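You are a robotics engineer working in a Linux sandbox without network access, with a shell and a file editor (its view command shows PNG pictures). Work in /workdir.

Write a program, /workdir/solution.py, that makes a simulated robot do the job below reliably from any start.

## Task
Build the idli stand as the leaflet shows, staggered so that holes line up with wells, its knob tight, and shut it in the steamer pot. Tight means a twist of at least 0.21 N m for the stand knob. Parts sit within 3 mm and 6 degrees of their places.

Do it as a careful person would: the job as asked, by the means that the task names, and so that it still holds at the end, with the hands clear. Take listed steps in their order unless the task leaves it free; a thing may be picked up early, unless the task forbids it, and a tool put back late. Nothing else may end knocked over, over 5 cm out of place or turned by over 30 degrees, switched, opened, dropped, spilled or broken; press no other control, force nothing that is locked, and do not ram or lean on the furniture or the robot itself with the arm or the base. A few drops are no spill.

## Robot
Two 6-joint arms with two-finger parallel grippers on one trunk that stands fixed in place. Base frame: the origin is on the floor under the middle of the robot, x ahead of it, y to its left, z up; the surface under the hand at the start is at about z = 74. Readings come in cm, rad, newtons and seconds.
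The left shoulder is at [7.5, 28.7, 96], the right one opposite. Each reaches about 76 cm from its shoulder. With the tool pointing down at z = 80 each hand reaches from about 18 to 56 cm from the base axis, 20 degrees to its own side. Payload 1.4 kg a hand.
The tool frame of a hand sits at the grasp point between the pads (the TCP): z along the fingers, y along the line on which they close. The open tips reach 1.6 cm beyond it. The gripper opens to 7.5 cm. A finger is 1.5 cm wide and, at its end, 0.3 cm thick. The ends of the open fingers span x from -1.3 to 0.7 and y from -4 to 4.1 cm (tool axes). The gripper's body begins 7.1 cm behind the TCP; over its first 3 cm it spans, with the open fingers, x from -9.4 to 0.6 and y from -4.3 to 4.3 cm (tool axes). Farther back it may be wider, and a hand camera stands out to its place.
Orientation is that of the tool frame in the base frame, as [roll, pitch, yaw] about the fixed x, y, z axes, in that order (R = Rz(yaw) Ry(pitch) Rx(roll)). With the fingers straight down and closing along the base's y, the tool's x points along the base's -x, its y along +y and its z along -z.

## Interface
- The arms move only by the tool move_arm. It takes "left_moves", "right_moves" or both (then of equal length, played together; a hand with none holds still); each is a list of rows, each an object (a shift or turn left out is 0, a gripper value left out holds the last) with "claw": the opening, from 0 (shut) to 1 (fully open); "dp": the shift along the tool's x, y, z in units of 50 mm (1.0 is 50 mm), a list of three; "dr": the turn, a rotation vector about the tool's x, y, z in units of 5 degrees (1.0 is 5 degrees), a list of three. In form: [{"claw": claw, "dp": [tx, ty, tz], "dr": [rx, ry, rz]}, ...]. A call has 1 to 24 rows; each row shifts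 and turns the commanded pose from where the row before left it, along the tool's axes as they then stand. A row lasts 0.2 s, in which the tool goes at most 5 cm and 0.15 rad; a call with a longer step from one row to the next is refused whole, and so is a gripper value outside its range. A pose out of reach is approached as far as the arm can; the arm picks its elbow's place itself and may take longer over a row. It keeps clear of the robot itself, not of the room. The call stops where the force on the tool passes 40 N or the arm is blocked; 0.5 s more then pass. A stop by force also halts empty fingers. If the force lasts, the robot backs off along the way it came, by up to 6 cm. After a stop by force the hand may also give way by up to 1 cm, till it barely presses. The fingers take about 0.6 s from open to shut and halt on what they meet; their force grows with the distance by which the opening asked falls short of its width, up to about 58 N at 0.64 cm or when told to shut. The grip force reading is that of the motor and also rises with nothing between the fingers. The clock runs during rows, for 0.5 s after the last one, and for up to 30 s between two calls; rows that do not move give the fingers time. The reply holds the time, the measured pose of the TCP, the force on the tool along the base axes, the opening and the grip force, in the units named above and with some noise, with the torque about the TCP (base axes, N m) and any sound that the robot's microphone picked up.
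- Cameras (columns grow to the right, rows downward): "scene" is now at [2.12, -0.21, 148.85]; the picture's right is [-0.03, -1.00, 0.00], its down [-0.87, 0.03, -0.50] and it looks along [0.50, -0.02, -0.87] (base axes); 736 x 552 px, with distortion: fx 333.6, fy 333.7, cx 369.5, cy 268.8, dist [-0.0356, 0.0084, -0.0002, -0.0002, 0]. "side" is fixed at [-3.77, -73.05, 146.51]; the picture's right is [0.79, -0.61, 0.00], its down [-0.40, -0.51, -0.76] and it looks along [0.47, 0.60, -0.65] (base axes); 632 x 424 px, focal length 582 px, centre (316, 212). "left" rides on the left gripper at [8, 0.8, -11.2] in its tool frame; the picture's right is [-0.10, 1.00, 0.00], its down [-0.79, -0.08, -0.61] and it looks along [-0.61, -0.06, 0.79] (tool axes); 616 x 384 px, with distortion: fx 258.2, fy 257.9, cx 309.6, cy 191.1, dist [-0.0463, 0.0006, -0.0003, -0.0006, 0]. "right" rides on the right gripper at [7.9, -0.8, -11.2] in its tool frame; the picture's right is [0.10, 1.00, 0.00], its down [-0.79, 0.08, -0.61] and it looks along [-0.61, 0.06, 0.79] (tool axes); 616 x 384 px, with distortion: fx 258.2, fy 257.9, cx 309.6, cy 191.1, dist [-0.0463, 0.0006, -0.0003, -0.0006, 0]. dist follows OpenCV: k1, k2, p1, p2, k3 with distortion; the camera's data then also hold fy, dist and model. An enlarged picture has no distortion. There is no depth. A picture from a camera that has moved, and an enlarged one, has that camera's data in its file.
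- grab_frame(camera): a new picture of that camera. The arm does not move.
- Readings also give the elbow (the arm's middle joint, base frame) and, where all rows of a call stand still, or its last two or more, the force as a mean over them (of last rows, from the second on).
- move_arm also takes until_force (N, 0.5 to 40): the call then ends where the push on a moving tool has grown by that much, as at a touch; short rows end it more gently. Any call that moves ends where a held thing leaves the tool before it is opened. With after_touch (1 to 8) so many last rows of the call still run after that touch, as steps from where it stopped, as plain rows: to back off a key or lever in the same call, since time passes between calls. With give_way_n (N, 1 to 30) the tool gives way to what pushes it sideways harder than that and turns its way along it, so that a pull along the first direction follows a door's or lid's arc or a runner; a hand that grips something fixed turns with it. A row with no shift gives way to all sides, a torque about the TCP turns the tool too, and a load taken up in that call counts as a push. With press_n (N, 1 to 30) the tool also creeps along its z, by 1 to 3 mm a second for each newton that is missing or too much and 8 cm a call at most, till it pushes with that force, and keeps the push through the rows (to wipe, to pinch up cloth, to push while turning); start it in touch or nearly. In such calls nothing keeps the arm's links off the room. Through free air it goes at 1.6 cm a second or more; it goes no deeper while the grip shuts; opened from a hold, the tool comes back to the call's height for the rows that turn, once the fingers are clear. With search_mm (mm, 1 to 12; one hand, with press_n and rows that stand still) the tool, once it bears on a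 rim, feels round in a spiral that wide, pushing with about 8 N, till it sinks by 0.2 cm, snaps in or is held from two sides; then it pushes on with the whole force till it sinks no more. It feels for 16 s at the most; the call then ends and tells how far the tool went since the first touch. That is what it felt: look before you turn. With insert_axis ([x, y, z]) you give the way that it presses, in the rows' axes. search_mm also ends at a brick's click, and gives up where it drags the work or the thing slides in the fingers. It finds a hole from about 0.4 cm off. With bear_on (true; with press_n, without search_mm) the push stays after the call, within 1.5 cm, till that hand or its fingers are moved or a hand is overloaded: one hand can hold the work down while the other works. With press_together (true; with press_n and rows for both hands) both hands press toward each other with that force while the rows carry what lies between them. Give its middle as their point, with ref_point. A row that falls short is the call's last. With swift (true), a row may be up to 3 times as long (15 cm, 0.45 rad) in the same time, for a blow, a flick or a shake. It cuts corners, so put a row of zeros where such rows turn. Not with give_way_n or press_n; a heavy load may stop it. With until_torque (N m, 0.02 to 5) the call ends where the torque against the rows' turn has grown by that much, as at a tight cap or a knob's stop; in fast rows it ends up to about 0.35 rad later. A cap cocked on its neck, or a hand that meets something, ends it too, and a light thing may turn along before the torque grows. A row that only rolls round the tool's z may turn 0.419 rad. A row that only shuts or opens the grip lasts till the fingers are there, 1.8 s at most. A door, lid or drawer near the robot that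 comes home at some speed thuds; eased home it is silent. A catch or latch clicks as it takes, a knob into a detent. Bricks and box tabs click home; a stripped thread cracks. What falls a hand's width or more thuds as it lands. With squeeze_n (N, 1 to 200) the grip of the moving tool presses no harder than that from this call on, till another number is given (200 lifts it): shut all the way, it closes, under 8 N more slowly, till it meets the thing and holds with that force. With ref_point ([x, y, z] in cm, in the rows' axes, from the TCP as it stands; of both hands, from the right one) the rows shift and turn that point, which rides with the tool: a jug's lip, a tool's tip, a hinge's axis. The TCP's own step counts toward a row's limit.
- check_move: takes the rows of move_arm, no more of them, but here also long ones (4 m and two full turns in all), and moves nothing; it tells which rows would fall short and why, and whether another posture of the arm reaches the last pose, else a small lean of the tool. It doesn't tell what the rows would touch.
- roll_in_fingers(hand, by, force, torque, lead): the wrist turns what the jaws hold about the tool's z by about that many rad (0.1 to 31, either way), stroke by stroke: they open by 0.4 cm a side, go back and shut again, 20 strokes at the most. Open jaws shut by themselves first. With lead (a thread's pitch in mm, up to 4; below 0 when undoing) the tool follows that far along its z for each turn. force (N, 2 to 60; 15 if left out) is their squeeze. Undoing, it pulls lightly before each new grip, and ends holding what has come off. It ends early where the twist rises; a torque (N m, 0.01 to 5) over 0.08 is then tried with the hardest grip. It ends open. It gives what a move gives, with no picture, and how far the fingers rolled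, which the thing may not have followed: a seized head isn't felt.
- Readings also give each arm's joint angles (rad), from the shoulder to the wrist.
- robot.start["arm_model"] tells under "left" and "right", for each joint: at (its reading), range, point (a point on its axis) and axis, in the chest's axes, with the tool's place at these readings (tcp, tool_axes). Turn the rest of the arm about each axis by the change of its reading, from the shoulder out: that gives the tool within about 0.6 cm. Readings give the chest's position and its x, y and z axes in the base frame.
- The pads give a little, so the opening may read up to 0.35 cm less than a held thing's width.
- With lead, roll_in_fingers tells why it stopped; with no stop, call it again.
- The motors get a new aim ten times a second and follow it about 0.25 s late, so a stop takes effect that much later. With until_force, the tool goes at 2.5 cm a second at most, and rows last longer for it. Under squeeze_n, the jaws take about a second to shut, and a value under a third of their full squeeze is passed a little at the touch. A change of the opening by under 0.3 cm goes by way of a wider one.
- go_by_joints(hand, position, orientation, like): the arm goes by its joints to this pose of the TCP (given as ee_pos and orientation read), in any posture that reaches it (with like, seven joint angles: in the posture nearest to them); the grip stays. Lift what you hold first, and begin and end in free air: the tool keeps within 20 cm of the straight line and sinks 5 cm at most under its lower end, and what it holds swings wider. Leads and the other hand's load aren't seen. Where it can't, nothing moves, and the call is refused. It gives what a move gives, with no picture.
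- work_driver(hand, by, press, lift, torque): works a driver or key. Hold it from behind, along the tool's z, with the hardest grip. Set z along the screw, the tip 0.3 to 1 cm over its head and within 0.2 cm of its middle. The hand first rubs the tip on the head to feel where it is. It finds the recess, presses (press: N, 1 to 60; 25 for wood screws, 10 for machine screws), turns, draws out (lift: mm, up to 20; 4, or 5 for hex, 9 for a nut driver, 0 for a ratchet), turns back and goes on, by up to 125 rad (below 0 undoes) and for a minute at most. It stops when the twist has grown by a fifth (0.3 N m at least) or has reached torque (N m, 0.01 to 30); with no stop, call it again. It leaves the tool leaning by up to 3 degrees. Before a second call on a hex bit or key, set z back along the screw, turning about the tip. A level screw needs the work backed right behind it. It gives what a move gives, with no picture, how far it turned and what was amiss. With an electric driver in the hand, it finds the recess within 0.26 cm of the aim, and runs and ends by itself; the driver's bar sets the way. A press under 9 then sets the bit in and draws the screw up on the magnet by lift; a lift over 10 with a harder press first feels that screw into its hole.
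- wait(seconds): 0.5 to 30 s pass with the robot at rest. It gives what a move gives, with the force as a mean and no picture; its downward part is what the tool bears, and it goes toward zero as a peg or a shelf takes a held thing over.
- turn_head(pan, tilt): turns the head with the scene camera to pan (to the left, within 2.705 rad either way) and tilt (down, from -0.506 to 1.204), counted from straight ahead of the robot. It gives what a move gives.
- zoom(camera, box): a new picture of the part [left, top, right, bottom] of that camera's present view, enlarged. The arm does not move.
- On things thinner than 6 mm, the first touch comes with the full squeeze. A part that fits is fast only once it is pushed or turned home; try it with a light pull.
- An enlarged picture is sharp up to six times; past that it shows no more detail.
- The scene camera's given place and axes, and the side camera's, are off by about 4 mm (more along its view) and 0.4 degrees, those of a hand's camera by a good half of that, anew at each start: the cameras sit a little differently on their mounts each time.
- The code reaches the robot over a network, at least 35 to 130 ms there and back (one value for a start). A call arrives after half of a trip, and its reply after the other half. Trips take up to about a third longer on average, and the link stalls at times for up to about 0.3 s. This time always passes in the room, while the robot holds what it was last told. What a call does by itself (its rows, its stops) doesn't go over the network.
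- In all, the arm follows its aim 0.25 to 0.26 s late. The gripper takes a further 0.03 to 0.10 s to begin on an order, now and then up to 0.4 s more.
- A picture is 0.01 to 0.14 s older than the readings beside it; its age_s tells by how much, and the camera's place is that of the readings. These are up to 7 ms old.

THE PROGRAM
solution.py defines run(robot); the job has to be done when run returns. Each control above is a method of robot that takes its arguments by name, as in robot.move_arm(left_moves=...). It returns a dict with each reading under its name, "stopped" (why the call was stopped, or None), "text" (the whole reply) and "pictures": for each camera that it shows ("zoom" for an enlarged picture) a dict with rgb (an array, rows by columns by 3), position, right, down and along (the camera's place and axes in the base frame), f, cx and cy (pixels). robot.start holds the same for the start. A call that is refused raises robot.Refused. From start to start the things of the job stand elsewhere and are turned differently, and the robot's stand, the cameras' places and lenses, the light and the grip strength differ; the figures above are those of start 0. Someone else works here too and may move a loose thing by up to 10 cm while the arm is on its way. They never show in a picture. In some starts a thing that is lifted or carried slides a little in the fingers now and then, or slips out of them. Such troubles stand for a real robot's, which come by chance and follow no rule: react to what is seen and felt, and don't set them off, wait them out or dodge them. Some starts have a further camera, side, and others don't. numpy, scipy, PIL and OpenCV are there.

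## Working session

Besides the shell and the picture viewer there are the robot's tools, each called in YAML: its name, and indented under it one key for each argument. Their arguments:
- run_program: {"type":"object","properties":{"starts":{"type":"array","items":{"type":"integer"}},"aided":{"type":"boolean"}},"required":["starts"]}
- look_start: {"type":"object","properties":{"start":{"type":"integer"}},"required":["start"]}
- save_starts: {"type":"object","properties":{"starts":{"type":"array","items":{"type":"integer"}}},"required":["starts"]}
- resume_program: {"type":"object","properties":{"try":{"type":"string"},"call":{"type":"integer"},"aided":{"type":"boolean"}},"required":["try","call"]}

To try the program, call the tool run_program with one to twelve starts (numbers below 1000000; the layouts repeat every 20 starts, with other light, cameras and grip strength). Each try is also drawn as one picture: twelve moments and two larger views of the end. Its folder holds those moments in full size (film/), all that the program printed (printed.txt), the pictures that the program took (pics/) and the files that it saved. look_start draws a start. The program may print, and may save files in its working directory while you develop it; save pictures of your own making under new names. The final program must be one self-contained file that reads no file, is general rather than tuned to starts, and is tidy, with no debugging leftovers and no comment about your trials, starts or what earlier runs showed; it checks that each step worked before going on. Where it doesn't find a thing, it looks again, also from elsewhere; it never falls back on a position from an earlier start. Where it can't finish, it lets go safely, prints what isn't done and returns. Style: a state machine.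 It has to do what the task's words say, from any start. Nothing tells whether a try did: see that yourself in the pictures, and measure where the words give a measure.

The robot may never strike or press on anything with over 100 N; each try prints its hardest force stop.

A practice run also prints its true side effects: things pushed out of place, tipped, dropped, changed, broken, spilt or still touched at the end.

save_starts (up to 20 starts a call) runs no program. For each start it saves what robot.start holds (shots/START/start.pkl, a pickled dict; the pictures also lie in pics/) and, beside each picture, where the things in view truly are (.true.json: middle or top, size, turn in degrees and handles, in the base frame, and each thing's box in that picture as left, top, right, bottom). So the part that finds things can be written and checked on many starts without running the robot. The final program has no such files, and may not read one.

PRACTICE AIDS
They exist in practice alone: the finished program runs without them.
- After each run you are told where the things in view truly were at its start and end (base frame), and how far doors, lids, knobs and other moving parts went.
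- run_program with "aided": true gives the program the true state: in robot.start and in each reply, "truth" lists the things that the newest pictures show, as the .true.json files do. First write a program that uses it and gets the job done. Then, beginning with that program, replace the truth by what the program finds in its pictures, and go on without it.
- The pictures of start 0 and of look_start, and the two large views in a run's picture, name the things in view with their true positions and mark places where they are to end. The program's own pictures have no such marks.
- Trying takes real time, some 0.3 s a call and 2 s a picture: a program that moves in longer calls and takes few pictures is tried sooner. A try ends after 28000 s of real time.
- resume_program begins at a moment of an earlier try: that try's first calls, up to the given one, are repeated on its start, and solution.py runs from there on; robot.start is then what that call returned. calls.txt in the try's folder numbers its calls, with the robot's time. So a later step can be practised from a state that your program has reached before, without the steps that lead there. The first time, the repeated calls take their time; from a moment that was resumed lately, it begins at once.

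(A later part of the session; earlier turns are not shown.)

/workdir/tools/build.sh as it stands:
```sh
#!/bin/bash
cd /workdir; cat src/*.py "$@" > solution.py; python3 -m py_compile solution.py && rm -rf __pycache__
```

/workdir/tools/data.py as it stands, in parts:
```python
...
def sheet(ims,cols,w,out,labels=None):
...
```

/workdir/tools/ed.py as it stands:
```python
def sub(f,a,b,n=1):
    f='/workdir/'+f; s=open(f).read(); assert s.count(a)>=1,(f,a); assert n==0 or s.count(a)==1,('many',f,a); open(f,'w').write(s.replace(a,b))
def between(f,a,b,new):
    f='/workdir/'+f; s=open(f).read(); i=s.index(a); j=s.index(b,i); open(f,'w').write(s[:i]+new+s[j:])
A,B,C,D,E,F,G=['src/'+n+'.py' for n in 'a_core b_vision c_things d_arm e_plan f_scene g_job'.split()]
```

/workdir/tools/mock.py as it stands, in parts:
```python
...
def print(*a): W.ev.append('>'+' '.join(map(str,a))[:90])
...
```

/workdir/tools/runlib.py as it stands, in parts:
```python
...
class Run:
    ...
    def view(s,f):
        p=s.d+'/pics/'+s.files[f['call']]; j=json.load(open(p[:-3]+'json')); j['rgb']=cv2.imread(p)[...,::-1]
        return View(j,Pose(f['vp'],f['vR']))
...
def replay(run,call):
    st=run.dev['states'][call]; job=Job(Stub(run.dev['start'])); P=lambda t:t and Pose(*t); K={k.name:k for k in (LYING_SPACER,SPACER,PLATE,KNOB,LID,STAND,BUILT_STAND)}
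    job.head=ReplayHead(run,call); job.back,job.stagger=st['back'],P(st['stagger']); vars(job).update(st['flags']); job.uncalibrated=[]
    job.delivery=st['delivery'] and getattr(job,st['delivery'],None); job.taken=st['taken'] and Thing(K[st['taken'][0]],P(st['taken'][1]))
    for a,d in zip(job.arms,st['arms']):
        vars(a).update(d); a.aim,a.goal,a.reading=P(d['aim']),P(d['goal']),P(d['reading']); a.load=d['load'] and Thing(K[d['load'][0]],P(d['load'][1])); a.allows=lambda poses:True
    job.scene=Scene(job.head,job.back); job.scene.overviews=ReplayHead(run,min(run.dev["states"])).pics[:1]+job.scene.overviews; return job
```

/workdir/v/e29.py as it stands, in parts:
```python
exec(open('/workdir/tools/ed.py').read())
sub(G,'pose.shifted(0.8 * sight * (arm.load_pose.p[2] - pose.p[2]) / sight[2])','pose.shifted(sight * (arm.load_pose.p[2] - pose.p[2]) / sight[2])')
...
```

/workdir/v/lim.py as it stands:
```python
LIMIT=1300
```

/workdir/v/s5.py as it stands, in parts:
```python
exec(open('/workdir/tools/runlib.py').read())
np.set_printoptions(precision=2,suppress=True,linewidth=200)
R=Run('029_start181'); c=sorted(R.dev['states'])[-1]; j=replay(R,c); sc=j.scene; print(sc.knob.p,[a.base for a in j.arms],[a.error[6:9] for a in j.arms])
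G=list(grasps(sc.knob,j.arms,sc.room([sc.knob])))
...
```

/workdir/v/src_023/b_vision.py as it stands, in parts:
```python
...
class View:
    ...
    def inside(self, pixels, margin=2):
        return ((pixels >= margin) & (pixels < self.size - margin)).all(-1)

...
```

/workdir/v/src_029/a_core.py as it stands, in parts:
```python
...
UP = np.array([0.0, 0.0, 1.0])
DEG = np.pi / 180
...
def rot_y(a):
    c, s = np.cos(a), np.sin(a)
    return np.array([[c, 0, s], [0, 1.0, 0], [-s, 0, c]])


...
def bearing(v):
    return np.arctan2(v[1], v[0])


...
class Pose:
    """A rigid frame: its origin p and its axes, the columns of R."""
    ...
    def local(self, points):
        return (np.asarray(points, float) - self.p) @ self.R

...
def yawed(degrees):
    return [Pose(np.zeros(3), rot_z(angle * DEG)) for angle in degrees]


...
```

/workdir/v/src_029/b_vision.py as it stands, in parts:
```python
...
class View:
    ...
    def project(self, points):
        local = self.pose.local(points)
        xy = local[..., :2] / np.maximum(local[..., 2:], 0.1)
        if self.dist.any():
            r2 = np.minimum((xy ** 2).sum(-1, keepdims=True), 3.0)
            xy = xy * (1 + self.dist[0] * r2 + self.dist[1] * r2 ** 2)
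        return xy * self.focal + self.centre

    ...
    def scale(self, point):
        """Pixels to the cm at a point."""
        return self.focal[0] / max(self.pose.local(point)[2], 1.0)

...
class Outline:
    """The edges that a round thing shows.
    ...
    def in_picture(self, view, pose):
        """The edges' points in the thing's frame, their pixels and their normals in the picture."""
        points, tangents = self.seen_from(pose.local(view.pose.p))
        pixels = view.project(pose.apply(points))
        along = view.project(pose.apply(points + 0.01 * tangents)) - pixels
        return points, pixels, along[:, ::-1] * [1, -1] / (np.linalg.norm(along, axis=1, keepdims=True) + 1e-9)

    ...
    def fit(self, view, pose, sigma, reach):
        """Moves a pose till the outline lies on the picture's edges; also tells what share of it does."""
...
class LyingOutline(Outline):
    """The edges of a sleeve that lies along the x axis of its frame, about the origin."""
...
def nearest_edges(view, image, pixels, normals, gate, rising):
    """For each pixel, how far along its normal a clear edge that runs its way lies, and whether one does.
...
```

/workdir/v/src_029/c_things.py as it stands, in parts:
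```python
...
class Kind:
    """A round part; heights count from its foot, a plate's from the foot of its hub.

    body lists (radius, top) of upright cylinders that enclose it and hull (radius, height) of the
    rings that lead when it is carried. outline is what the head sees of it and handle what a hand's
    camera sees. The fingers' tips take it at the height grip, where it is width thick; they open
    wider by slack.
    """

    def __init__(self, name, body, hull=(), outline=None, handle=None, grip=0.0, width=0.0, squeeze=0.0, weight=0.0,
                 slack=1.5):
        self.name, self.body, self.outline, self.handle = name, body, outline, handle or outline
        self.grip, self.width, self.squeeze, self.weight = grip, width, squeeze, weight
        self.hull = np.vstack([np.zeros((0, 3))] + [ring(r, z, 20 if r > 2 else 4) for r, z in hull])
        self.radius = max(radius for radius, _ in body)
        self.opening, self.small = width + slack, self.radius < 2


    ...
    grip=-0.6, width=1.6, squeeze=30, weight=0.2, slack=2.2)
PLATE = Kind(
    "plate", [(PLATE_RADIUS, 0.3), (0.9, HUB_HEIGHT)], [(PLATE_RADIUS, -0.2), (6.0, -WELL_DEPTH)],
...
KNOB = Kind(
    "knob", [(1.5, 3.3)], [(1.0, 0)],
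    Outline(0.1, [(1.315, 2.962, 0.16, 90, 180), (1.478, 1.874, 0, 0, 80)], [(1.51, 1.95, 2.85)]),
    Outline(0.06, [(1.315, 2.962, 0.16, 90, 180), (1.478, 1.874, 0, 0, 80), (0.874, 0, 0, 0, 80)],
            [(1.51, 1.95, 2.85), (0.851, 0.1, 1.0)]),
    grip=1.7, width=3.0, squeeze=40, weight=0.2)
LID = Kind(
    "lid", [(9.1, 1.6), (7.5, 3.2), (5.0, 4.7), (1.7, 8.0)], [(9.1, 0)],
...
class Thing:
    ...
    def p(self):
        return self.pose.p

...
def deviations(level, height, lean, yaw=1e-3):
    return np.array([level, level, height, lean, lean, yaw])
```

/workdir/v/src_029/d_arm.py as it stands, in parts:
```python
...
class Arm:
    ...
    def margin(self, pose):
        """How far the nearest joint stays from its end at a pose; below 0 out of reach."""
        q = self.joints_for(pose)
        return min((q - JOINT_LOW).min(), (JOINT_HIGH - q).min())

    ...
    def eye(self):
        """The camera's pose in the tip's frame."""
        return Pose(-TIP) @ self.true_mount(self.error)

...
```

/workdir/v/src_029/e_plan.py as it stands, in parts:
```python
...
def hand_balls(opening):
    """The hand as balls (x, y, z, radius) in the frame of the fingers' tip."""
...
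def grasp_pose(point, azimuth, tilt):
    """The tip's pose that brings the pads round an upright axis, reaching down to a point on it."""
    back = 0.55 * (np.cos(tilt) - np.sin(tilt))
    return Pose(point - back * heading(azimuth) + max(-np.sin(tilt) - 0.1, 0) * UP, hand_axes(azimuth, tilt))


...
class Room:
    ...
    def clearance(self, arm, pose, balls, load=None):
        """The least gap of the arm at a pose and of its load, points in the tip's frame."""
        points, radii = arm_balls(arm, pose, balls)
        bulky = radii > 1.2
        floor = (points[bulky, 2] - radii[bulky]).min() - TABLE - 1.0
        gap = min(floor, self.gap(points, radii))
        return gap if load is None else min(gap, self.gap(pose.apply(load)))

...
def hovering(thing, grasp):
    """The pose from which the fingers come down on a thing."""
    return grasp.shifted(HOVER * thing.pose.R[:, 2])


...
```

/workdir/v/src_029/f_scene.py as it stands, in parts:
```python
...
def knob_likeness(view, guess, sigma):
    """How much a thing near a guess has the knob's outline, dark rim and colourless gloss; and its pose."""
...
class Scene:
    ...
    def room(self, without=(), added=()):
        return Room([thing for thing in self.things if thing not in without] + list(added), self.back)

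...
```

View /workdir/v/a.png

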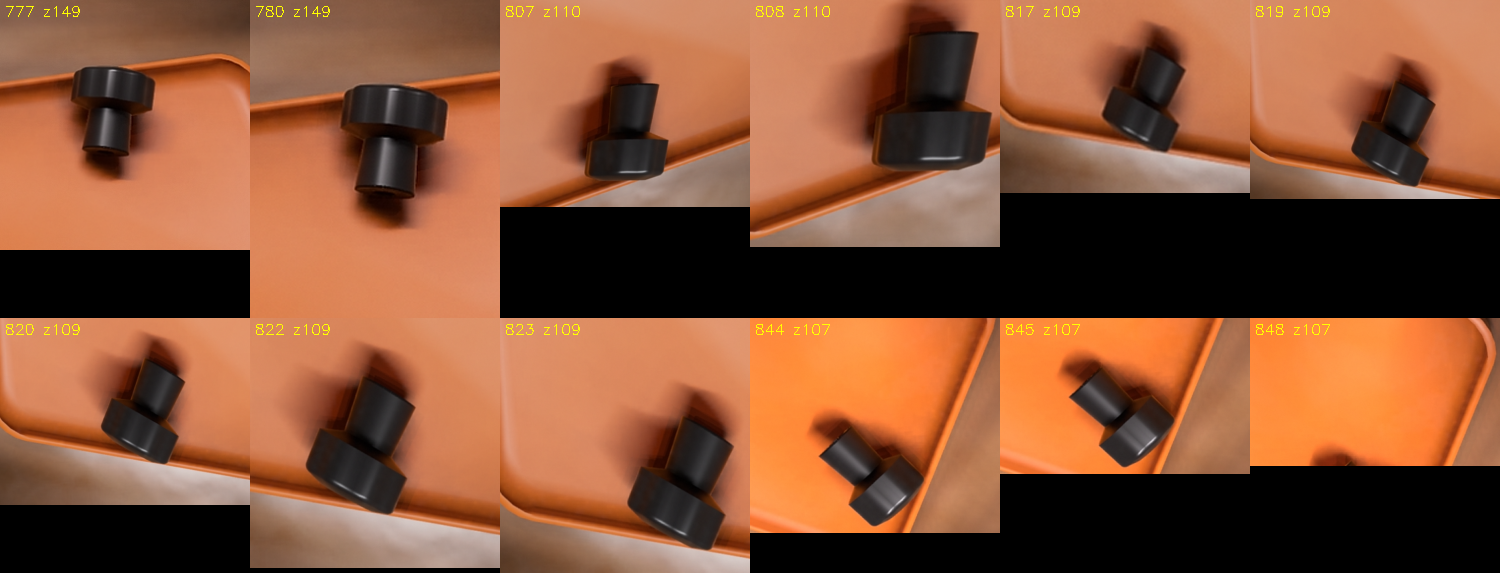

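```bash
cd /workdir && cat runs/02[2-9]_*/printed.txt | grep -v "^The stand\|^Not done\|dev halt" | sort | uniq -c | sort -rn | head -30; ls -d runs/02[2-9]_* | wc -l; cat > v/s6.py <<'EOF'
exec(open('/workdir/tools/runlib.py').read())
np.set_printoptions(precision=2,suppress=True,linewidth=200)
R=Run('029_start181'); c=sorted(R.dev['states'])[-1]; j=replay(R,c); sc=j.scene; k=sc.knob; room=sc.room([k]); balls=hand_balls(KNOB.opening)
for arm in j.arms:
    res=[]
    for t in range(-40,80,4):
        for s in np.arange(-180,180,7.5):
            g=Pose(k.p)@grasp_pose(KNOB.grip*UP,bearing(k.p-arm.base)+s*DEG,t*DEG); P=[g,hovering(k,g)]
            m=min(arm.margin(p) for p in P)
            if m>0: res.append((min(room.clearance(arm,p,balls) for p in P),m,t,s))
    print(arm.side,len(res)); 
    for r in sorted(res,reverse=True)[:10]: print('   gap %.2f margin %.2f tilt %d swing %.1f'%r)
EOF
python3 v/s6.py; grep -h "^    knob \[2[0-2]" runs/0[12]*/log.txt | head; sed -n 1,163p src/a_core.py | grep -n "JOINT_\|TABLE\|TRAY" 
```

```text
     31 Looking again: the next part can't be found or reached.
     18 Looking again: the stand is not where it was.
     17 Looking again: the plate is not where it was.
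     15 Looking again: there is no way for the left arm.
     15 Looking again: the plate has slipped out of the fingers.
      9 Looking again: dropped on purpose.
      8 Looking again: there is no way for the right arm.
      8 Looking again: there is no place for the lid.
      8 Looking again: the spacer is not where it was.
      8 Looking again: the lid is not where it was.
      3 Looking again: the knob is not where it was.
      2 Looking again: the spacer sticks on the rod.
      2 Looking again: the right arm was stopped: stopped in row 2 (right hand): the arm was blocked; the commanded pose is now the measured one.
      2 Looking again: the left arm was stopped: out of reach.
      2 Looking again: the built stand has slipped out of the fingers.
      1 Looking again: the spacer doesn't go onto the rod.
      1 Looking again: the right arm was stopped: stopped in row 5 (right hand): the arm was blocked; the commanded pose is now the measured one.
      1 Looking again: the plate doesn't go onto the rod.
      1 Looking again: the lying spacer is not where it was.
      1 Looking again: the lid has slipped out of the fingers.
      1 Looking again: the left arm was stopped: stopped in row 2 (left hand): the held thing left the tool; the commanded pose is now the measured one.
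      1 Looking again: the fingers have not closed on the plate.
      1 Looking again: the fingers have not closed on the lying spacer.
      1 Looking again: the fingers have not closed on the lid.
      1 Looking again: the fingers have not closed on the knob.
75
left 157
   gap 0.57 margin 0.10 tilt 52 swing -52.5
   gap 0.16 margin 0.42 tilt 52 swing -45.0
   gap -0.21 margin 0.60 tilt 52 swing -37.5
   gap -0.25 margin 0.70 tilt 56 swing -37.5
   gap -0.25 margin 0.53 tilt 56 swing -45.0
   gap -0.25 margin 0.27 tilt 56 swing -52.5
   gap -0.25 margin 0.27 tilt 48 swing -45.0
   gap -0.32 margin 0.82 tilt 56 swing -30.0
   gap -0.54 margin 0.47 tilt 48 swing -37.5
   gap -0.54 margin 0.72 tilt 52 swing -30.0
right 708
   gap 1.82 margin 0.43 tilt -36 swing 22.5
   gap 1.56 margin 0.45 tilt -36 swing 30.0
   gap 1.51 margin 0.44 tilt -36 swing -30.0
   gap 1.35 margin 0.49 tilt -32 swing -30.0
   gap 1.35 margin 0.51 tilt -32 swing 30.0
   gap 1.34 margin 0.48 tilt -32 swing -22.5
   gap 1.34 margin 0.53 tilt -32 swing 37.5
   gap 1.34 margin 0.49 tilt -32 swing 22.5
   gap 1.33 margin 0.48 tilt -36 swing 37.5
   gap 1.33 margin 0.47 tilt -32 swing 15.0
    knob [22.89 -9.   74.2 ] left [ 42.51 -66.57  75.9  -37.48  47.01] -> thread
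18:TABLE = 74.0
19:TRAY_FLOOR = 0.4
134:JOINT_LOW = np.array([-2.58, -1.535, 0.45, -1.535, -1.535, -2.059])
135:JOINT_HIGH = np.array([2.58, 2.059, 3.054, 1.535, 1.535, 2.059])
```

```bash
cd /workdir && cat src/b_vision.py
```

```text
# ---------------------------------------------------------------- pictures

def picture_pose(picture):
    axes = np.column_stack([picture["right"], picture["down"], picture["along"]])
    return Pose(picture["position"], Rotation.from_matrix(axes).as_matrix())


class View:
    """A picture with its camera's pose in the world."""

    def __init__(self, picture, pose):
        self.pose = pose
        self.rgb = np.ascontiguousarray(picture["rgb"], np.uint8)
        self.size = np.array(self.rgb.shape[1::-1])
        self.focal = np.array([picture["f"], picture.get("fy", picture["f"])], float)
        self.centre = np.array([picture["cx"], picture["cy"]], float)
        self.dist = np.array(picture.get("dist", np.zeros(5)), float)

    def project(self, points):
        local = self.pose.local(points)
        xy = local[..., :2] / np.maximum(local[..., 2:], 0.1)
        if self.dist.any():
            r2 = np.minimum((xy ** 2).sum(-1, keepdims=True), 3.0)
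            xy = xy * (1 + self.dist[0] * r2 + self.dist[1] * r2 ** 2)
        return xy * self.focal + self.centre

    def border(self, pixels):
        """How far pixels lie inside the picture."""
        return np.minimum(pixels, self.size - pixels).min(-1)

    def scale(self, point):
        """Pixels to the cm at a point."""
        return self.focal[0] / max(self.pose.local(point)[2], 1.0)

    def sample(self, pixels, image=None):
        pixels = np.asarray(pixels, np.float32)
        return cv2.remap(self.rgb if image is None else image, pixels[..., 0], pixels[..., 1],
                         cv2.INTER_LINEAR, borderMode=cv2.BORDER_REPLICATE).astype(np.float32)

    def grey(self, points):
        return self.sample(self.project(points)[None])[0].mean(1)

    def darkness(self, point, radius, other):
        """How much darker a level ring about a point is than another; 1 at most."""
        dark, bright = (np.median(self.grey(point + ring(size, 0, 24))) for size in (radius, other))
        return 1 - (dark + 5) / (bright + 5)

    def dark_spots(self, point):
        """Middles of the dark spots on bright ground that would be under 1 cm wide at a point."""
        grey, width = self.rgb.mean(2), max(9, self.scale(point))
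        kernel = cv2.getStructuringElement(cv2.MORPH_ELLIPSE, (int(width) | 1,) * 2)
        ground = cv2.morphologyEx(grey, cv2.MORPH_CLOSE, kernel)
        depth = ground - grey
        mask = (depth > 0.25 * ground) & (ground > 60)
        count, labels, stats, _ = cv2.connectedComponentsWithStats(mask.astype(np.uint8))
        rows, cols = np.nonzero(mask)
        label, weight = labels[rows, cols], depth[rows, cols]
        total = np.bincount(label, weight, count) + 1e-9
        middles = np.column_stack([np.bincount(label, weight * cols, count) / total,
                                   np.bincount(label, weight * rows, count) / total])
        w, h, area = stats[:, 2], stats[:, 3], stats[:, 4]
        return middles[(area >= 4) & (np.maximum(w, h) < width) & (area > 0.45 * w * h)]


def blurred(image, sigma):
    return cv2.GaussianBlur(image.astype(np.float32), (0, 0), sigma)


def edge_field(rgb, floor=3.0):
    """Each pixel's edge as a complex number: up to 1 long, at twice the angle of its gradient."""
    squares = grey = power = 0
    for channel in cv2.split(rgb):
        soft = blurred(channel, 0.8)
        square = (cv2.Sobel(soft, -1, 1, 0, scale=0.125) + 1j * cv2.Sobel(soft, -1, 0, 1, scale=0.125)) ** 2
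        squares, power, grey = squares + square, power + np.abs(square), grey + soft / 3
    return squares / (power + 3 * (floor * (0.3 + grey / 150)) ** 2)


def refine(view, pose, twist, points, targets, normals, noise, sigma):
    """Improves the twist of a frame so that its points fall on target pixels, along the normals."""
    for _ in range(3):
        moved = pose.nudged(twist)
        world = moved.apply(points)
        pixels = view.project(world)
        slope = np.column_stack([((view.project(world + 0.01 * axis) - pixels) * normals).sum(1) / 0.01
                                 for axis in np.eye(3)])
        jacobian = np.c_[slope, np.cross(world - moved.p, slope)] * sigma / noise
        miss = ((targets - pixels) * normals).sum(1) / noise
        weighted = jacobian.T / (1 + (miss / 2) ** 2)
        twist = twist + sigma * np.linalg.solve(weighted @ jacobian + np.eye(6), weighted @ miss - twist / sigma)
    return twist


def fit_spots(view, spots, pose, points, sigma, reach, rolls=(0.0,)):
    """Moves a frame till its points fall on spots in the picture.

    sigma holds the prior's six deviations, reach how many pixels the guess may be off and rolls
    the turns of the picture to try. Returns the frame and the mask of the points that were matched.
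    """
    scale = view.scale(pose.apply(points.mean(0)))
    best = pose, np.zeros(len(points), bool)
    if len(spots) < 6:
        return best
    tree, guess, leads = cKDTree(spots), view.project(pose.apply(points)), []
    for roll in rolls:
        rolled = (guess - guess.mean(0)) @ rot_z(roll)[:2, :2] + guess.mean(0)
        shifts = (spots[None] - rolled[:, None]).reshape(-1, 2)
        shifts = shifts[np.hypot(*shifts.T) < reach]
        if len(shifts):
            votes = cKDTree(shifts).query_ball_point(shifts, 0.35 * scale, return_length=True)
            for _ in range(3):
                shift = shifts[np.argmax(votes)]
                leads.append((votes.max(), rolled + shift))
                votes = np.where(np.hypot(*(shifts - shift).T) < 0.6 * scale, 0, votes)
    tight = max(1.2, 0.06 * scale)
    for _, pixels in sorted(leads, key=lambda lead: -lead[0])[:8]:
        twist = np.zeros(6)
        for gate in (0.45 * scale, 0.45 * scale, 0.4 * scale, 0.3 * scale, 0.15 * scale, tight):
            gap, nearest = tree.query(pixels)
            used = gap < gate
            if used.sum() < 5:
                break
            twist = refine(view, pose, twist, points[used].repeat(2, 0), spots[nearest[used]].repeat(2, 0),
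                           np.tile(np.eye(2), (used.sum(), 1)), 0.25 * gate, sigma)
            pixels = view.project(pose.nudged(twist).apply(points))
        else:
            used = tree.query(pixels)[0] < tight
            if used.sum() > best[1].sum():
                best = pose.nudged(twist), used
    return best


class Outline:
    """The edges that a round thing shows.

    An arc (radius, height, bulge, first, last) runs between two angles, in degrees from its point
    nearest the camera, on both sides; a bead's outline bulges out, or in, by the bead's radius.
    A wall (radius, low, high) gives the two upright edges of a cylinder. Or else bright discs
    (middle, radius) lie round the axis and tell how the thing is turned. grain is the finest detail
    that counts; turns are the changes of a guessed pose that a search tries.
    """

    def __init__(self, grain, arcs=(), walls=(), discs=(), turns=None):
        self.grain, self.arcs, self.walls, self.discs, self.turns = grain, arcs, walls, discs, turns or yawed([0])
        self.shows_yaw = bool(discs or turns)
        self.middle = np.mean([arc[1] for arc in arcs] + [middle[2] for middle, _ in discs]) * UP

    def seen_from(self, eye):
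        """Points on the edges and the edges' directions, for a camera at a point of the thing's frame."""
        points, tangents = [], []
        for radius, height, bulge, first, last in self.arcs:
            count = int(np.clip((last - first) * DEG * radius / (3 * self.grain), 3, 60))
            angles = (first + (last - first) * (np.arange(count) + 0.5) / count) * DEG
            angles = bearing(eye) + np.r_[angles, -angles]
            out = np.column_stack([np.cos(angles), np.sin(angles), 0 * angles])
            middle, along = radius * out + height * UP, np.cross(UP, out)
            across = np.cross(along, eye - middle) * np.sign(eye[2] - height)
            points.append(middle + bulge * across / np.linalg.norm(across, axis=1, keepdims=True))
            tangents.append(along)
        for radius, low, high in self.walls:
            heights = np.linspace(low, high, int(np.clip((high - low) / (3 * self.grain), 3, 30)))
            for side in (-1, 1):
                foot = radius * heading(bearing(eye) + side * np.arccos(min(radius / flat(eye), 1)))
                points.append(foot + heights[:, None] * UP)
                tangents.append(np.tile(UP, (len(heights), 1)))
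        for middle, radius in self.discs:
            points.append(middle + ring(radius, 0, 40))
            tangents.append(np.cross(UP, ring(1, 0, 40)))
        return np.vstack(points), np.vstack(tangents)

    def in_picture(self, view, pose):
        """The edges' points in the thing's frame, their pixels and their normals in the picture."""
        points, tangents = self.seen_from(pose.local(view.pose.p))
        pixels = view.project(pose.apply(points))
        along = view.project(pose.apply(points + 0.01 * tangents)) - pixels
        return points, pixels, along[:, ::-1] * [1, -1] / (np.linalg.norm(along, axis=1, keepdims=True) + 1e-9)

    def search(self, view, pose, reach):
        """The turned pose and the shift in the picture, up to a reach in cm, that lay the outline best on edges."""
        scale = view.scale(pose.apply(self.middle))
        shrink = max(self.grain * scale / 1.2, 1.0)
        span = int(reach * scale / shrink) + 1
        field = edge_field(cv2.resize(view.rgb, None, fx=1 / shrink, fy=1 / shrink, interpolation=cv2.INTER_AREA))
        field = np.pad(field, 2 * span + 2)
        poses = [pose @ turn for turn in self.turns]
        totals = np.zeros((len(poses), 2 * span + 1, 2 * span + 1))
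        for turned, total in zip(poses, totals):
            _, pixels, normals = self.in_picture(view, turned)
            corners = np.round((pixels + 0.5) / shrink - 0.5).astype(int) + span + 2
            for (x, y), slant in zip(corners, (normals @ [1, -1j]) ** 2):
                window = field[max(y, 0):y + 2 * span + 1, max(x, 0):x + 2 * span + 1]
                if window.shape == total.shape:
                    total += (window * slant).real
        offsets = np.moveaxis(np.mgrid[-span:span + 1, -span:span + 1][::-1], 0, -1)
        totals *= 1 - 0.15 * (offsets ** 2).sum(-1) / span ** 2
        best, row, column = np.unravel_index(np.argmax(totals), totals.shape)
        return poses[best], offsets[row, column] * shrink

    def fit(self, view, pose, sigma, reach):
        """Moves a pose till the outline lies on the picture's edges; also tells what share of it does."""
        grain = max(self.grain * view.scale(pose.apply(self.middle)), 1.2)
        sigma = sigma if self.shows_yaw else np.r_[sigma[:5], 1e-3]
        soft = blurred(view.rgb, max(0.25 * grain, 0.7))
        (pose, shift), twist, share = self.search(view, pose, reach), np.zeros(6), 0.0
        for gate in np.array([7.0, 5.0, 3.0] * bool(self.discs) + [2.0, 2.0, 1.5, 1.0, 0.7, 0.5]) * grain:
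            points, pixels, normals = self.in_picture(view, pose.nudged(twist))
            pixels, shift = pixels + shift, 0
            offsets, found = nearest_edges(view, soft, pixels, normals, gate, bool(self.discs))
            if found.sum() < 8:
                return pose, 0.0
            share = found.mean()
            twist = refine(view, pose, twist, points[found], (pixels + offsets[:, None] * normals)[found],
                           normals[found], 0.4 * gate, sigma)
        return pose.nudged(twist), share


class LyingOutline(Outline):
    """The edges of a sleeve that lies along the x axis of its frame, about the origin."""

    def __init__(self, grain, radius, length, turns):
        super().__init__(grain, [(radius, length / 2, 0, 0, 180), (radius, -length / 2, 0, 0, 85)],
                         [(radius, -0.45 * length, 0.45 * length)] * 2, turns=turns)

    def seen_from(self, eye):
        axes = rot_y(np.copysign(np.pi / 2, eye[0]))
        return [vectors @ axes.T for vectors in super().seen_from(eye @ axes)]


def nearest_edges(view, image, pixels, normals, gate, rising):
    """For each pixel, how far along its normal a clear edge that runs its way lies, and whether one does.

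    With rising, only edges count across which the picture gets brighter along the normal.
    """
    steps = np.linspace(-gate - 1.5, gate + 1.5, 31)
    line = pixels[:, None] + steps[:, None] * normals[:, None]

    def slope(direction):
        ahead, behind = (view.sample(line + sign * direction[:, None], image) for sign in (0.7, -0.7))
        return (ahead - behind) / (0.3 + (ahead + behind).mean(2, keepdims=True) / 300)

    across, along = slope(normals), slope(normals[:, ::-1] * [1, -1])
    across, along = np.linalg.norm(np.maximum(across, 0) if rising else across, axis=2), np.linalg.norm(along, axis=2)
    before, here, after = across[:, :-2], across[:, 1:-1], across[:, 2:]
    peaks = (here >= before) & (here > after) & (here > 4.0) & (along[:, 1:-1] < 0.55 * here)
    offsets = steps[1:-1] + (steps[1] - steps[0]) * (after - before) / np.maximum(4 * here - 2 * (before + after), 1e-6)
    merit = np.where(peaks & (np.abs(offsets) < gate), np.sqrt(here) * np.exp(-(offsets / (gate + 1)) ** 2), 0)
    best = np.arange(len(pixels)), merit.argmax(1)
    return offsets[best], (merit[best] > 0) & (view.border(pixels) > gate + 2)


class Chart:
    """The table from straight above, put together from enlarged pictures taken from one place."""

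    CORNER, CELL, SHAPE = np.array([10.0, -80.0]), 0.1, (900, 1400)

    def __init__(self, views):
        self.views, self.eye, self.fields = views, views[0].pose.p, {}
        self.rgb = np.zeros(self.SHAPE + (3,), np.uint8)
        to_table = np.array([[0, self.CELL, self.CORNER[0]], [self.CELL, 0, self.CORNER[1]], [0, 0, TABLE]])
        for view in views:
            lens = np.array([[view.focal[0], 0, view.centre[0]], [0, view.focal[1], view.centre[1]], [0, 0, 1]])
            warp = lens @ view.pose.R.T @ (to_table - np.outer(self.eye, [0, 0, 1]))
            cv2.warpPerspective(view.rgb, warp, self.SHAPE[::-1], self.rgb,
                                cv2.INTER_LINEAR | cv2.WARP_INVERSE_MAP, cv2.BORDER_TRANSPARENT)

    def swell(self, height):
        """How much larger than life the chart shows what is at a height over the table."""
        return (self.eye[2] - TABLE) / (self.eye[2] - TABLE - height)

    def field(self, shrink):
        if shrink not in self.fields:
            small = cv2.resize(self.rgb, None, fx=1 / shrink, fy=1 / shrink, interpolation=cv2.INTER_AREA)
            self.fields[shrink] = edge_field(small, 3.0 * shrink ** 0.5)
        return self.fields[shrink]

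    def rings(self, radii, height, shrink):
        """For each cell, how clearly level rings at a height show about it, from 0 to 1."""
        radii = np.array(radii) * self.swell(height) / (self.CELL * shrink)
        half = int(radii.max()) + 3
        rows, cols = np.mgrid[-half:half + 1, -half:half + 1]
        weight = sum(np.exp(-(np.hypot(rows, cols) - radius) ** 2 / 0.8) for radius in radii)
        kernel = weight / weight.sum() * np.exp(2j * np.arctan2(rows, cols))
        field = self.field(shrink)
        return sum(cv2.filter2D(part(field), -1, part(kernel), borderType=cv2.BORDER_CONSTANT)
                   for part in (np.real, np.imag))

    def peaks(self, score, height, least, apart):
        """Where the feet of the things stand that score best, with their scores."""
        shrink = self.SHAPE[0] / len(score)
        size = int(apart / (self.CELL * shrink)) | 1
        cells = np.argwhere((score > least) & (score == cv2.dilate(score, np.ones((size, size)))))
        places = self.CORNER + ((cells + 0.5) * shrink - 0.5) * self.CELL
        places = self.eye[:2] + (places - self.eye[:2]) / self.swell(height)
        return sorted(((score[tuple(cell)], np.r_[place, TABLE]) for cell, place in zip(cells, places)),
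                      key=lambda peak: -peak[0])

    def bare_table(self, seeds):
        """For every other cell, whether it shows the same even surface as most of a ring of seeds."""
        small = cv2.resize(self.rgb, None, fx=0.5, fy=0.5, interpolation=cv2.INTER_AREA)
        logs = np.log(blurred(small, 0.8) + 16)
        tones = np.dstack([logs.mean(2), 2 * (logs[..., 0] - logs[..., 2])])
        rough = np.linalg.norm(cv2.morphologyEx(tones, cv2.MORPH_GRADIENT, np.ones((3, 3))), axis=2)
        even = cv2.erode((rough < 0.17).astype(np.uint8), np.ones((3, 3)))
        labels = cv2.connectedComponents(even, connectivity=4)[1]
        keep = []
        for points in seeds:
            cells = np.clip((points[:, :2] - self.CORNER) / (2 * self.CELL), 0, np.array(even.shape) - 1).astype(int)
            keep.append(np.bincount(labels[cells[:, 0], cells[:, 1]], minlength=2)[1:].argmax() + 1)
        return np.isin(labels, keep)
```

```bash
cd /workdir && grep -n "LYING_SPACER" src/*.py | cut -c1-170; sed -n 20,132p src/a_core.py
```

```text
src/c_things.py:51:LYING_SPACER = Kind(  # its heights count from its middle
src/e_plan.py:211:        yield 20.0 * (kind is LYING_SPACER), Pose(np.zeros(3))
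src/e_plan.py:212:        for lean in np.array([5, 12, 20]) * DEG if kind is LYING_SPACER else []:
src/e_plan.py:246:    tilts = {BUILT_STAND: HEAVY_TILTS, LYING_SPACER: LYING_TILTS}.get(kind, SMALL_TILTS if kind.small else TILTS)
src/e_plan.py:254:        for azimuth in lengthwise if kind is LYING_SPACER else bearing(thing.p - arm.base) + swings:
src/f_scene.py:15:    pose, share = LYING_SPACER.outline.fit(view, guess, sigma, 1.6)
src/f_scene.py:27:    return Thing(LYING_SPACER, pose.shifted(shift * pose.R[:, 1])) if found else None
src/g_job.py:122:            yield from (self.clearing(part) for part in scene.spacers if part.kind is LYING_SPACER)
src/g_job.py:318:                return Pose(pose.p, thing.pose.R) if kind is LYING_SPACER else pose  # the fingers will turn that one


class Trouble(Exception):
    """A step did not work; the state machine looks again and may try it anew."""


# ---------------------------------------------------------------- geometry

def rot_x(a):
    c, s = np.cos(a), np.sin(a)
    return np.array([[1.0, 0, 0], [0, c, -s], [0, s, c]])


def rot_y(a):
    c, s = np.cos(a), np.sin(a)
    return np.array([[c, 0, s], [0, 1.0, 0], [-s, 0, c]])


def rot_z(a):
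    c, s = np.cos(a), np.sin(a)
    return np.array([[c, -s, 0], [s, c, 0], [0, 0, 1.0]])


def from_rotvec(v):
    return cv2.Rodrigues(np.asarray(v, float))[0]


def to_rotvec(m):
    return Rotation.from_matrix(m).as_rotvec()


def wrap(a, period=2 * np.pi):
    return (a + period / 2) % period - period / 2


def flat(v):
    """Length of the level part of a vector."""
    v = np.asarray(v)
    return np.hypot(v[..., 0], v[..., 1])


def bearing(v):
    return np.arctan2(v[1], v[0])


def heading(a):
    return np.array([np.cos(a), np.sin(a), 0.0])


def ring(radius, z, count=12):
    angles = np.arange(count) * 2 * np.pi / count
    return np.column_stack([radius * np.cos(angles), radius * np.sin(angles), np.full(count, float(z))])


class Pose:
    """A rigid frame: its origin p and its axes, the columns of R."""

    def __init__(self, p, R=None):
        self.p = np.array(p, float)
        self.R = np.eye(3) if R is None else np.array(R, float)

    def __matmul__(self, other):
        return Pose(self.p + self.R @ other.p, self.R @ other.R)

    def inverse(self):
        return Pose(-self.R.T @ self.p, self.R.T)

    def apply(self, points):
        return np.asarray(points, float) @ self.R.T + self.p

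    def local(self, points):
        return (np.asarray(points, float) - self.p) @ self.R

    def shifted(self, by):
        return Pose(self.p + by, self.R)

    def nudged(self, twist):
        """Shifted by twist[:3] and turned about its origin by twist[3:], along the world's axes."""
        return Pose(self.p + twist[:3], from_rotvec(twist[3:]) @ self.R)

    def twist_from(self, other):
        return np.r_[self.p - other.p, to_rotvec(self.R @ other.R.T)]

    @property
    def yaw(self):
        return np.arctan2(self.R[1, 0] - self.R[0, 1], self.R[0, 0] + self.R[1, 1])

    @property
    def lean(self):
        return np.arccos(np.clip(self.R[2, 2], -1, 1))


def yawed(degrees):
    return [Pose(np.zeros(3), rot_z(angle * DEG)) for angle in degrees]


def leaning(radius, most, toward):
    """Poses of a disc that stands on its rim, leaning up to an angle every way that shows its face toward a direction."""
    poses = [Pose(radius * np.sin(lean) * UP, from_rotvec(lean * heading(direction)))
             for lean in np.arange(9 * DEG, most, 9 * DEG) for direction in np.arange(0, 360, 24) * DEG]
    return [pose for pose in poses if pose.R[:, 2] @ toward > 0.27 * np.linalg.norm(toward)]


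def hand_axes(azimuth, tilt):
    """Tool axes with the fingers closing level and leaning from straight down toward an azimuth."""
    return rot_z(azimuth) @ rot_y(np.pi - tilt)


# ---------------------------------------------------------------- kinematics

UPPER_ARM = 26.4
FOREARM = np.array([-6.0, 0.0, 24.5])
WRIST_LINK = 7.4
```

```bash
cd /workdir && python3 - <<'EOF'
exec(open('/workdir/tools/ed.py').read())
between(B,'class LyingOutline(Outline):','def nearest_edges(','''class LyingOutline(Outline):
    """The edges of a round thing that lies along the x axis of its frame.

    ends holds its outline as if it stood with +x up, and with -x up; the one that faces the camera counts.
    """

    def __init__(self, ends, turns):
        super().__init__(ends[0].grain, ends[0].arcs, turns=turns)
        self.ends, self.middle = ends, np.zeros(3)

    def seen_from(self, eye):
        axes = rot_y(np.copysign(np.pi / 2, eye[0]))
        return [vectors @ axes.T for vectors in self.ends[int(eye[0] < 0)].seen_from(eye @ axes)]


''')
sub(C,'''    camera sees. The fingers' tips take it at the height grip, where it is width thick; they open
    wider by slack.
    """

    def __init__(self, name, body, hull=(), outline=None, handle=None, grip=0.0, width=0.0, squeeze=0.0, weight=0.0,
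                 slack=1.5):
''','''    camera sees. The fingers' tips take it at the height grip, where it is width thick; they open
    wider by slack. A part that has fallen over counts from a point of its axis; feet tells how far
    along that axis the ends are on which it can be stood.
    """

    def __init__(self, name, body, hull=(), outline=None, handle=None, grip=0.0, width=0.0, squeeze=0.0, weight=0.0,
                 slack=1.5, feet=()):
''')
sub(C,'''        self.opening, self.small = width + slack, self.radius < 2
''','''        self.opening, self.small, self.feet = width + slack, self.radius < 3, feet
''')
between(C,'LYING_SPACER = Kind(','PLATE = Kind(','''SPACER_ENDS = [Outline(0.06, [(0.78, 0.99, 0, 0, 180), (0.78, -0.99, 0, 0, 85)], [(0.78, -0.89, 0.89)] * 2)] * 2
LYING_SPACER = Kind(
    "lying spacer", [(1.25, 0.8)], [(1.2, -0.76)],
    LyingOutline(SPACER_ENDS, yawed(range(-90, 90, 10))), LyingOutline(SPACER_ENDS, yawed([-8, 0, 8])),
    grip=-0.6, width=1.6, squeeze=30, weight=0.2, slack=2.2, feet=(-1.0, 1.0))
''')
sub(C,'LID = Kind(','''KNOB_ENDS = [Outline(0.08, [(0.874, 2.45, 0, 90, 180), (1.478, 0.58, 0, 90, 135), (1.315, -0.51, 0.16, 0, 85)],
                     [(1.48, -0.4, 0.5), (0.83, 1.2, 2.35)] * 2),
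             Outline(0.08, [(1.315, 0.51, 0.16, 90, 180), (1.478, -0.58, 0, 45, 85), (0.874, -2.45, 0, 0, 85)],
                     [(1.48, -0.5, 0.4), (0.83, -2.35, -1.2)] * 2)]
LYING_KNOB = Kind(
    "lying knob", [(2.5, 1.5)], [(1.5, -1.45)],
    LyingOutline(KNOB_ENDS, yawed(range(0, 360, 10))), LyingOutline(KNOB_ENDS, yawed([-8, 0, 8])),
    grip=-0.6, width=3.0, squeeze=40, weight=0.2, slack=2.0, feet=(2.45,))
LID = Kind(''')
EOF
tools/build.sh v/lim.py tools/spy.py; cat > v/s7.py <<'EOF'
exec(open('/workdir/tools/runlib.py').read())
np.set_printoptions(precision=2,suppress=True,linewidth=200)
R=Run('029_start198'); ims=[];lab=[]
P=np.array([38.1,-29.5,75.7]); VP={f['call']:f for f in R.fits}
for c,f in R.files.items():
    if c>768 and c in VP:
        v=R.view(VP[c])
        if v.scale(P)>15 and v.inside(v.project(P),60) and v.pose.local(P)[2]>0 and len(ims)<12:
            pose,share=LYING_KNOB.outline.fit(v,Pose(P),deviations(0.5,0.1,0.2,0.1),1.6)
            up=knob_likeness(v,Pose(np.r_[P[:2],74.2]),deviations(0.5,0.02,0.002,0.1))[0]
            print(c,'z%.0f'%v.pose.p[2],pose.p,'yaw %.0f'%(pose.yaw/DEG),'pitch %.0f'%(np.arcsin(-pose.R[2,0])/DEG),'roll %.0f'%(np.arcsin(pose.R[2,1])/DEG),'share %.2f'%share,'upright %.2f'%up)
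            im=v.rgb.copy()
            for x,y in LYING_KNOB.outline.in_picture(v,pose)[1]: cv2.circle(im,(int(x*8),int(y*8)),6,(0,255,0),-1,cv2.LINE_AA,3)
            x,y=v.project(P).astype(int); r=int(4*v.scale(P)); im=im[max(y-r,0):y+r,max(x-r,0):x+r]; ims.append(im); lab.append('%d z%.0f'%(c,v.pose.p[2]))
sheet(ims,6,260,'v/a.png',lab)
EOF
python3 v/s7.py
```

```text
777 z149 [ 38.63 -29.62  75.77] yaw 168 pitch 17 roll -1 share 0.52 upright 0.86
780 z149 [ 38.64 -29.71  75.68] yaw 162 pitch 17 roll 5 share 0.74 upright 0.89
807 z110 [ 38.12 -29.79  75.69] yaw 170 pitch 8 roll -2 share 0.87 upright -0.20
808 z110 [ 38.11 -29.82  75.69] yaw 170 pitch 8 roll -1 share 0.82 upright -0.26
819 z109 [ 38.15 -29.79  75.72] yaw 166 pitch -8 roll 1 share 0.73 upright 1.12
820 z109 [ 38.16 -29.8   75.77] yaw 166 pitch -6 roll 6 share 0.74 upright 1.04
822 z109 [ 38.17 -29.8   75.68] yaw 166 pitch -7 roll 0 share 0.81 upright 1.12
823 z109 [ 38.17 -29.79  75.68] yaw 166 pitch -8 roll 3 share 0.76 upright 1.07
844 z106 [ 38.61 -30.39  75.7 ] yaw 151 pitch 2 roll 1 share 0.56 upright 1.15
845 z106 [ 38.61 -30.36  75.72] yaw 151 pitch 3 roll 5 share 0.60 upright 1.09
879 z110 [ 38.03 -29.56  75.7 ] yaw 150 pitch 9 roll 2 share 0.42 upright -0.88
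889 z110 [ 38.17 -30.1   75.78] yaw 154 pitch 6 roll 1 share 0.56 upright 0.77
```

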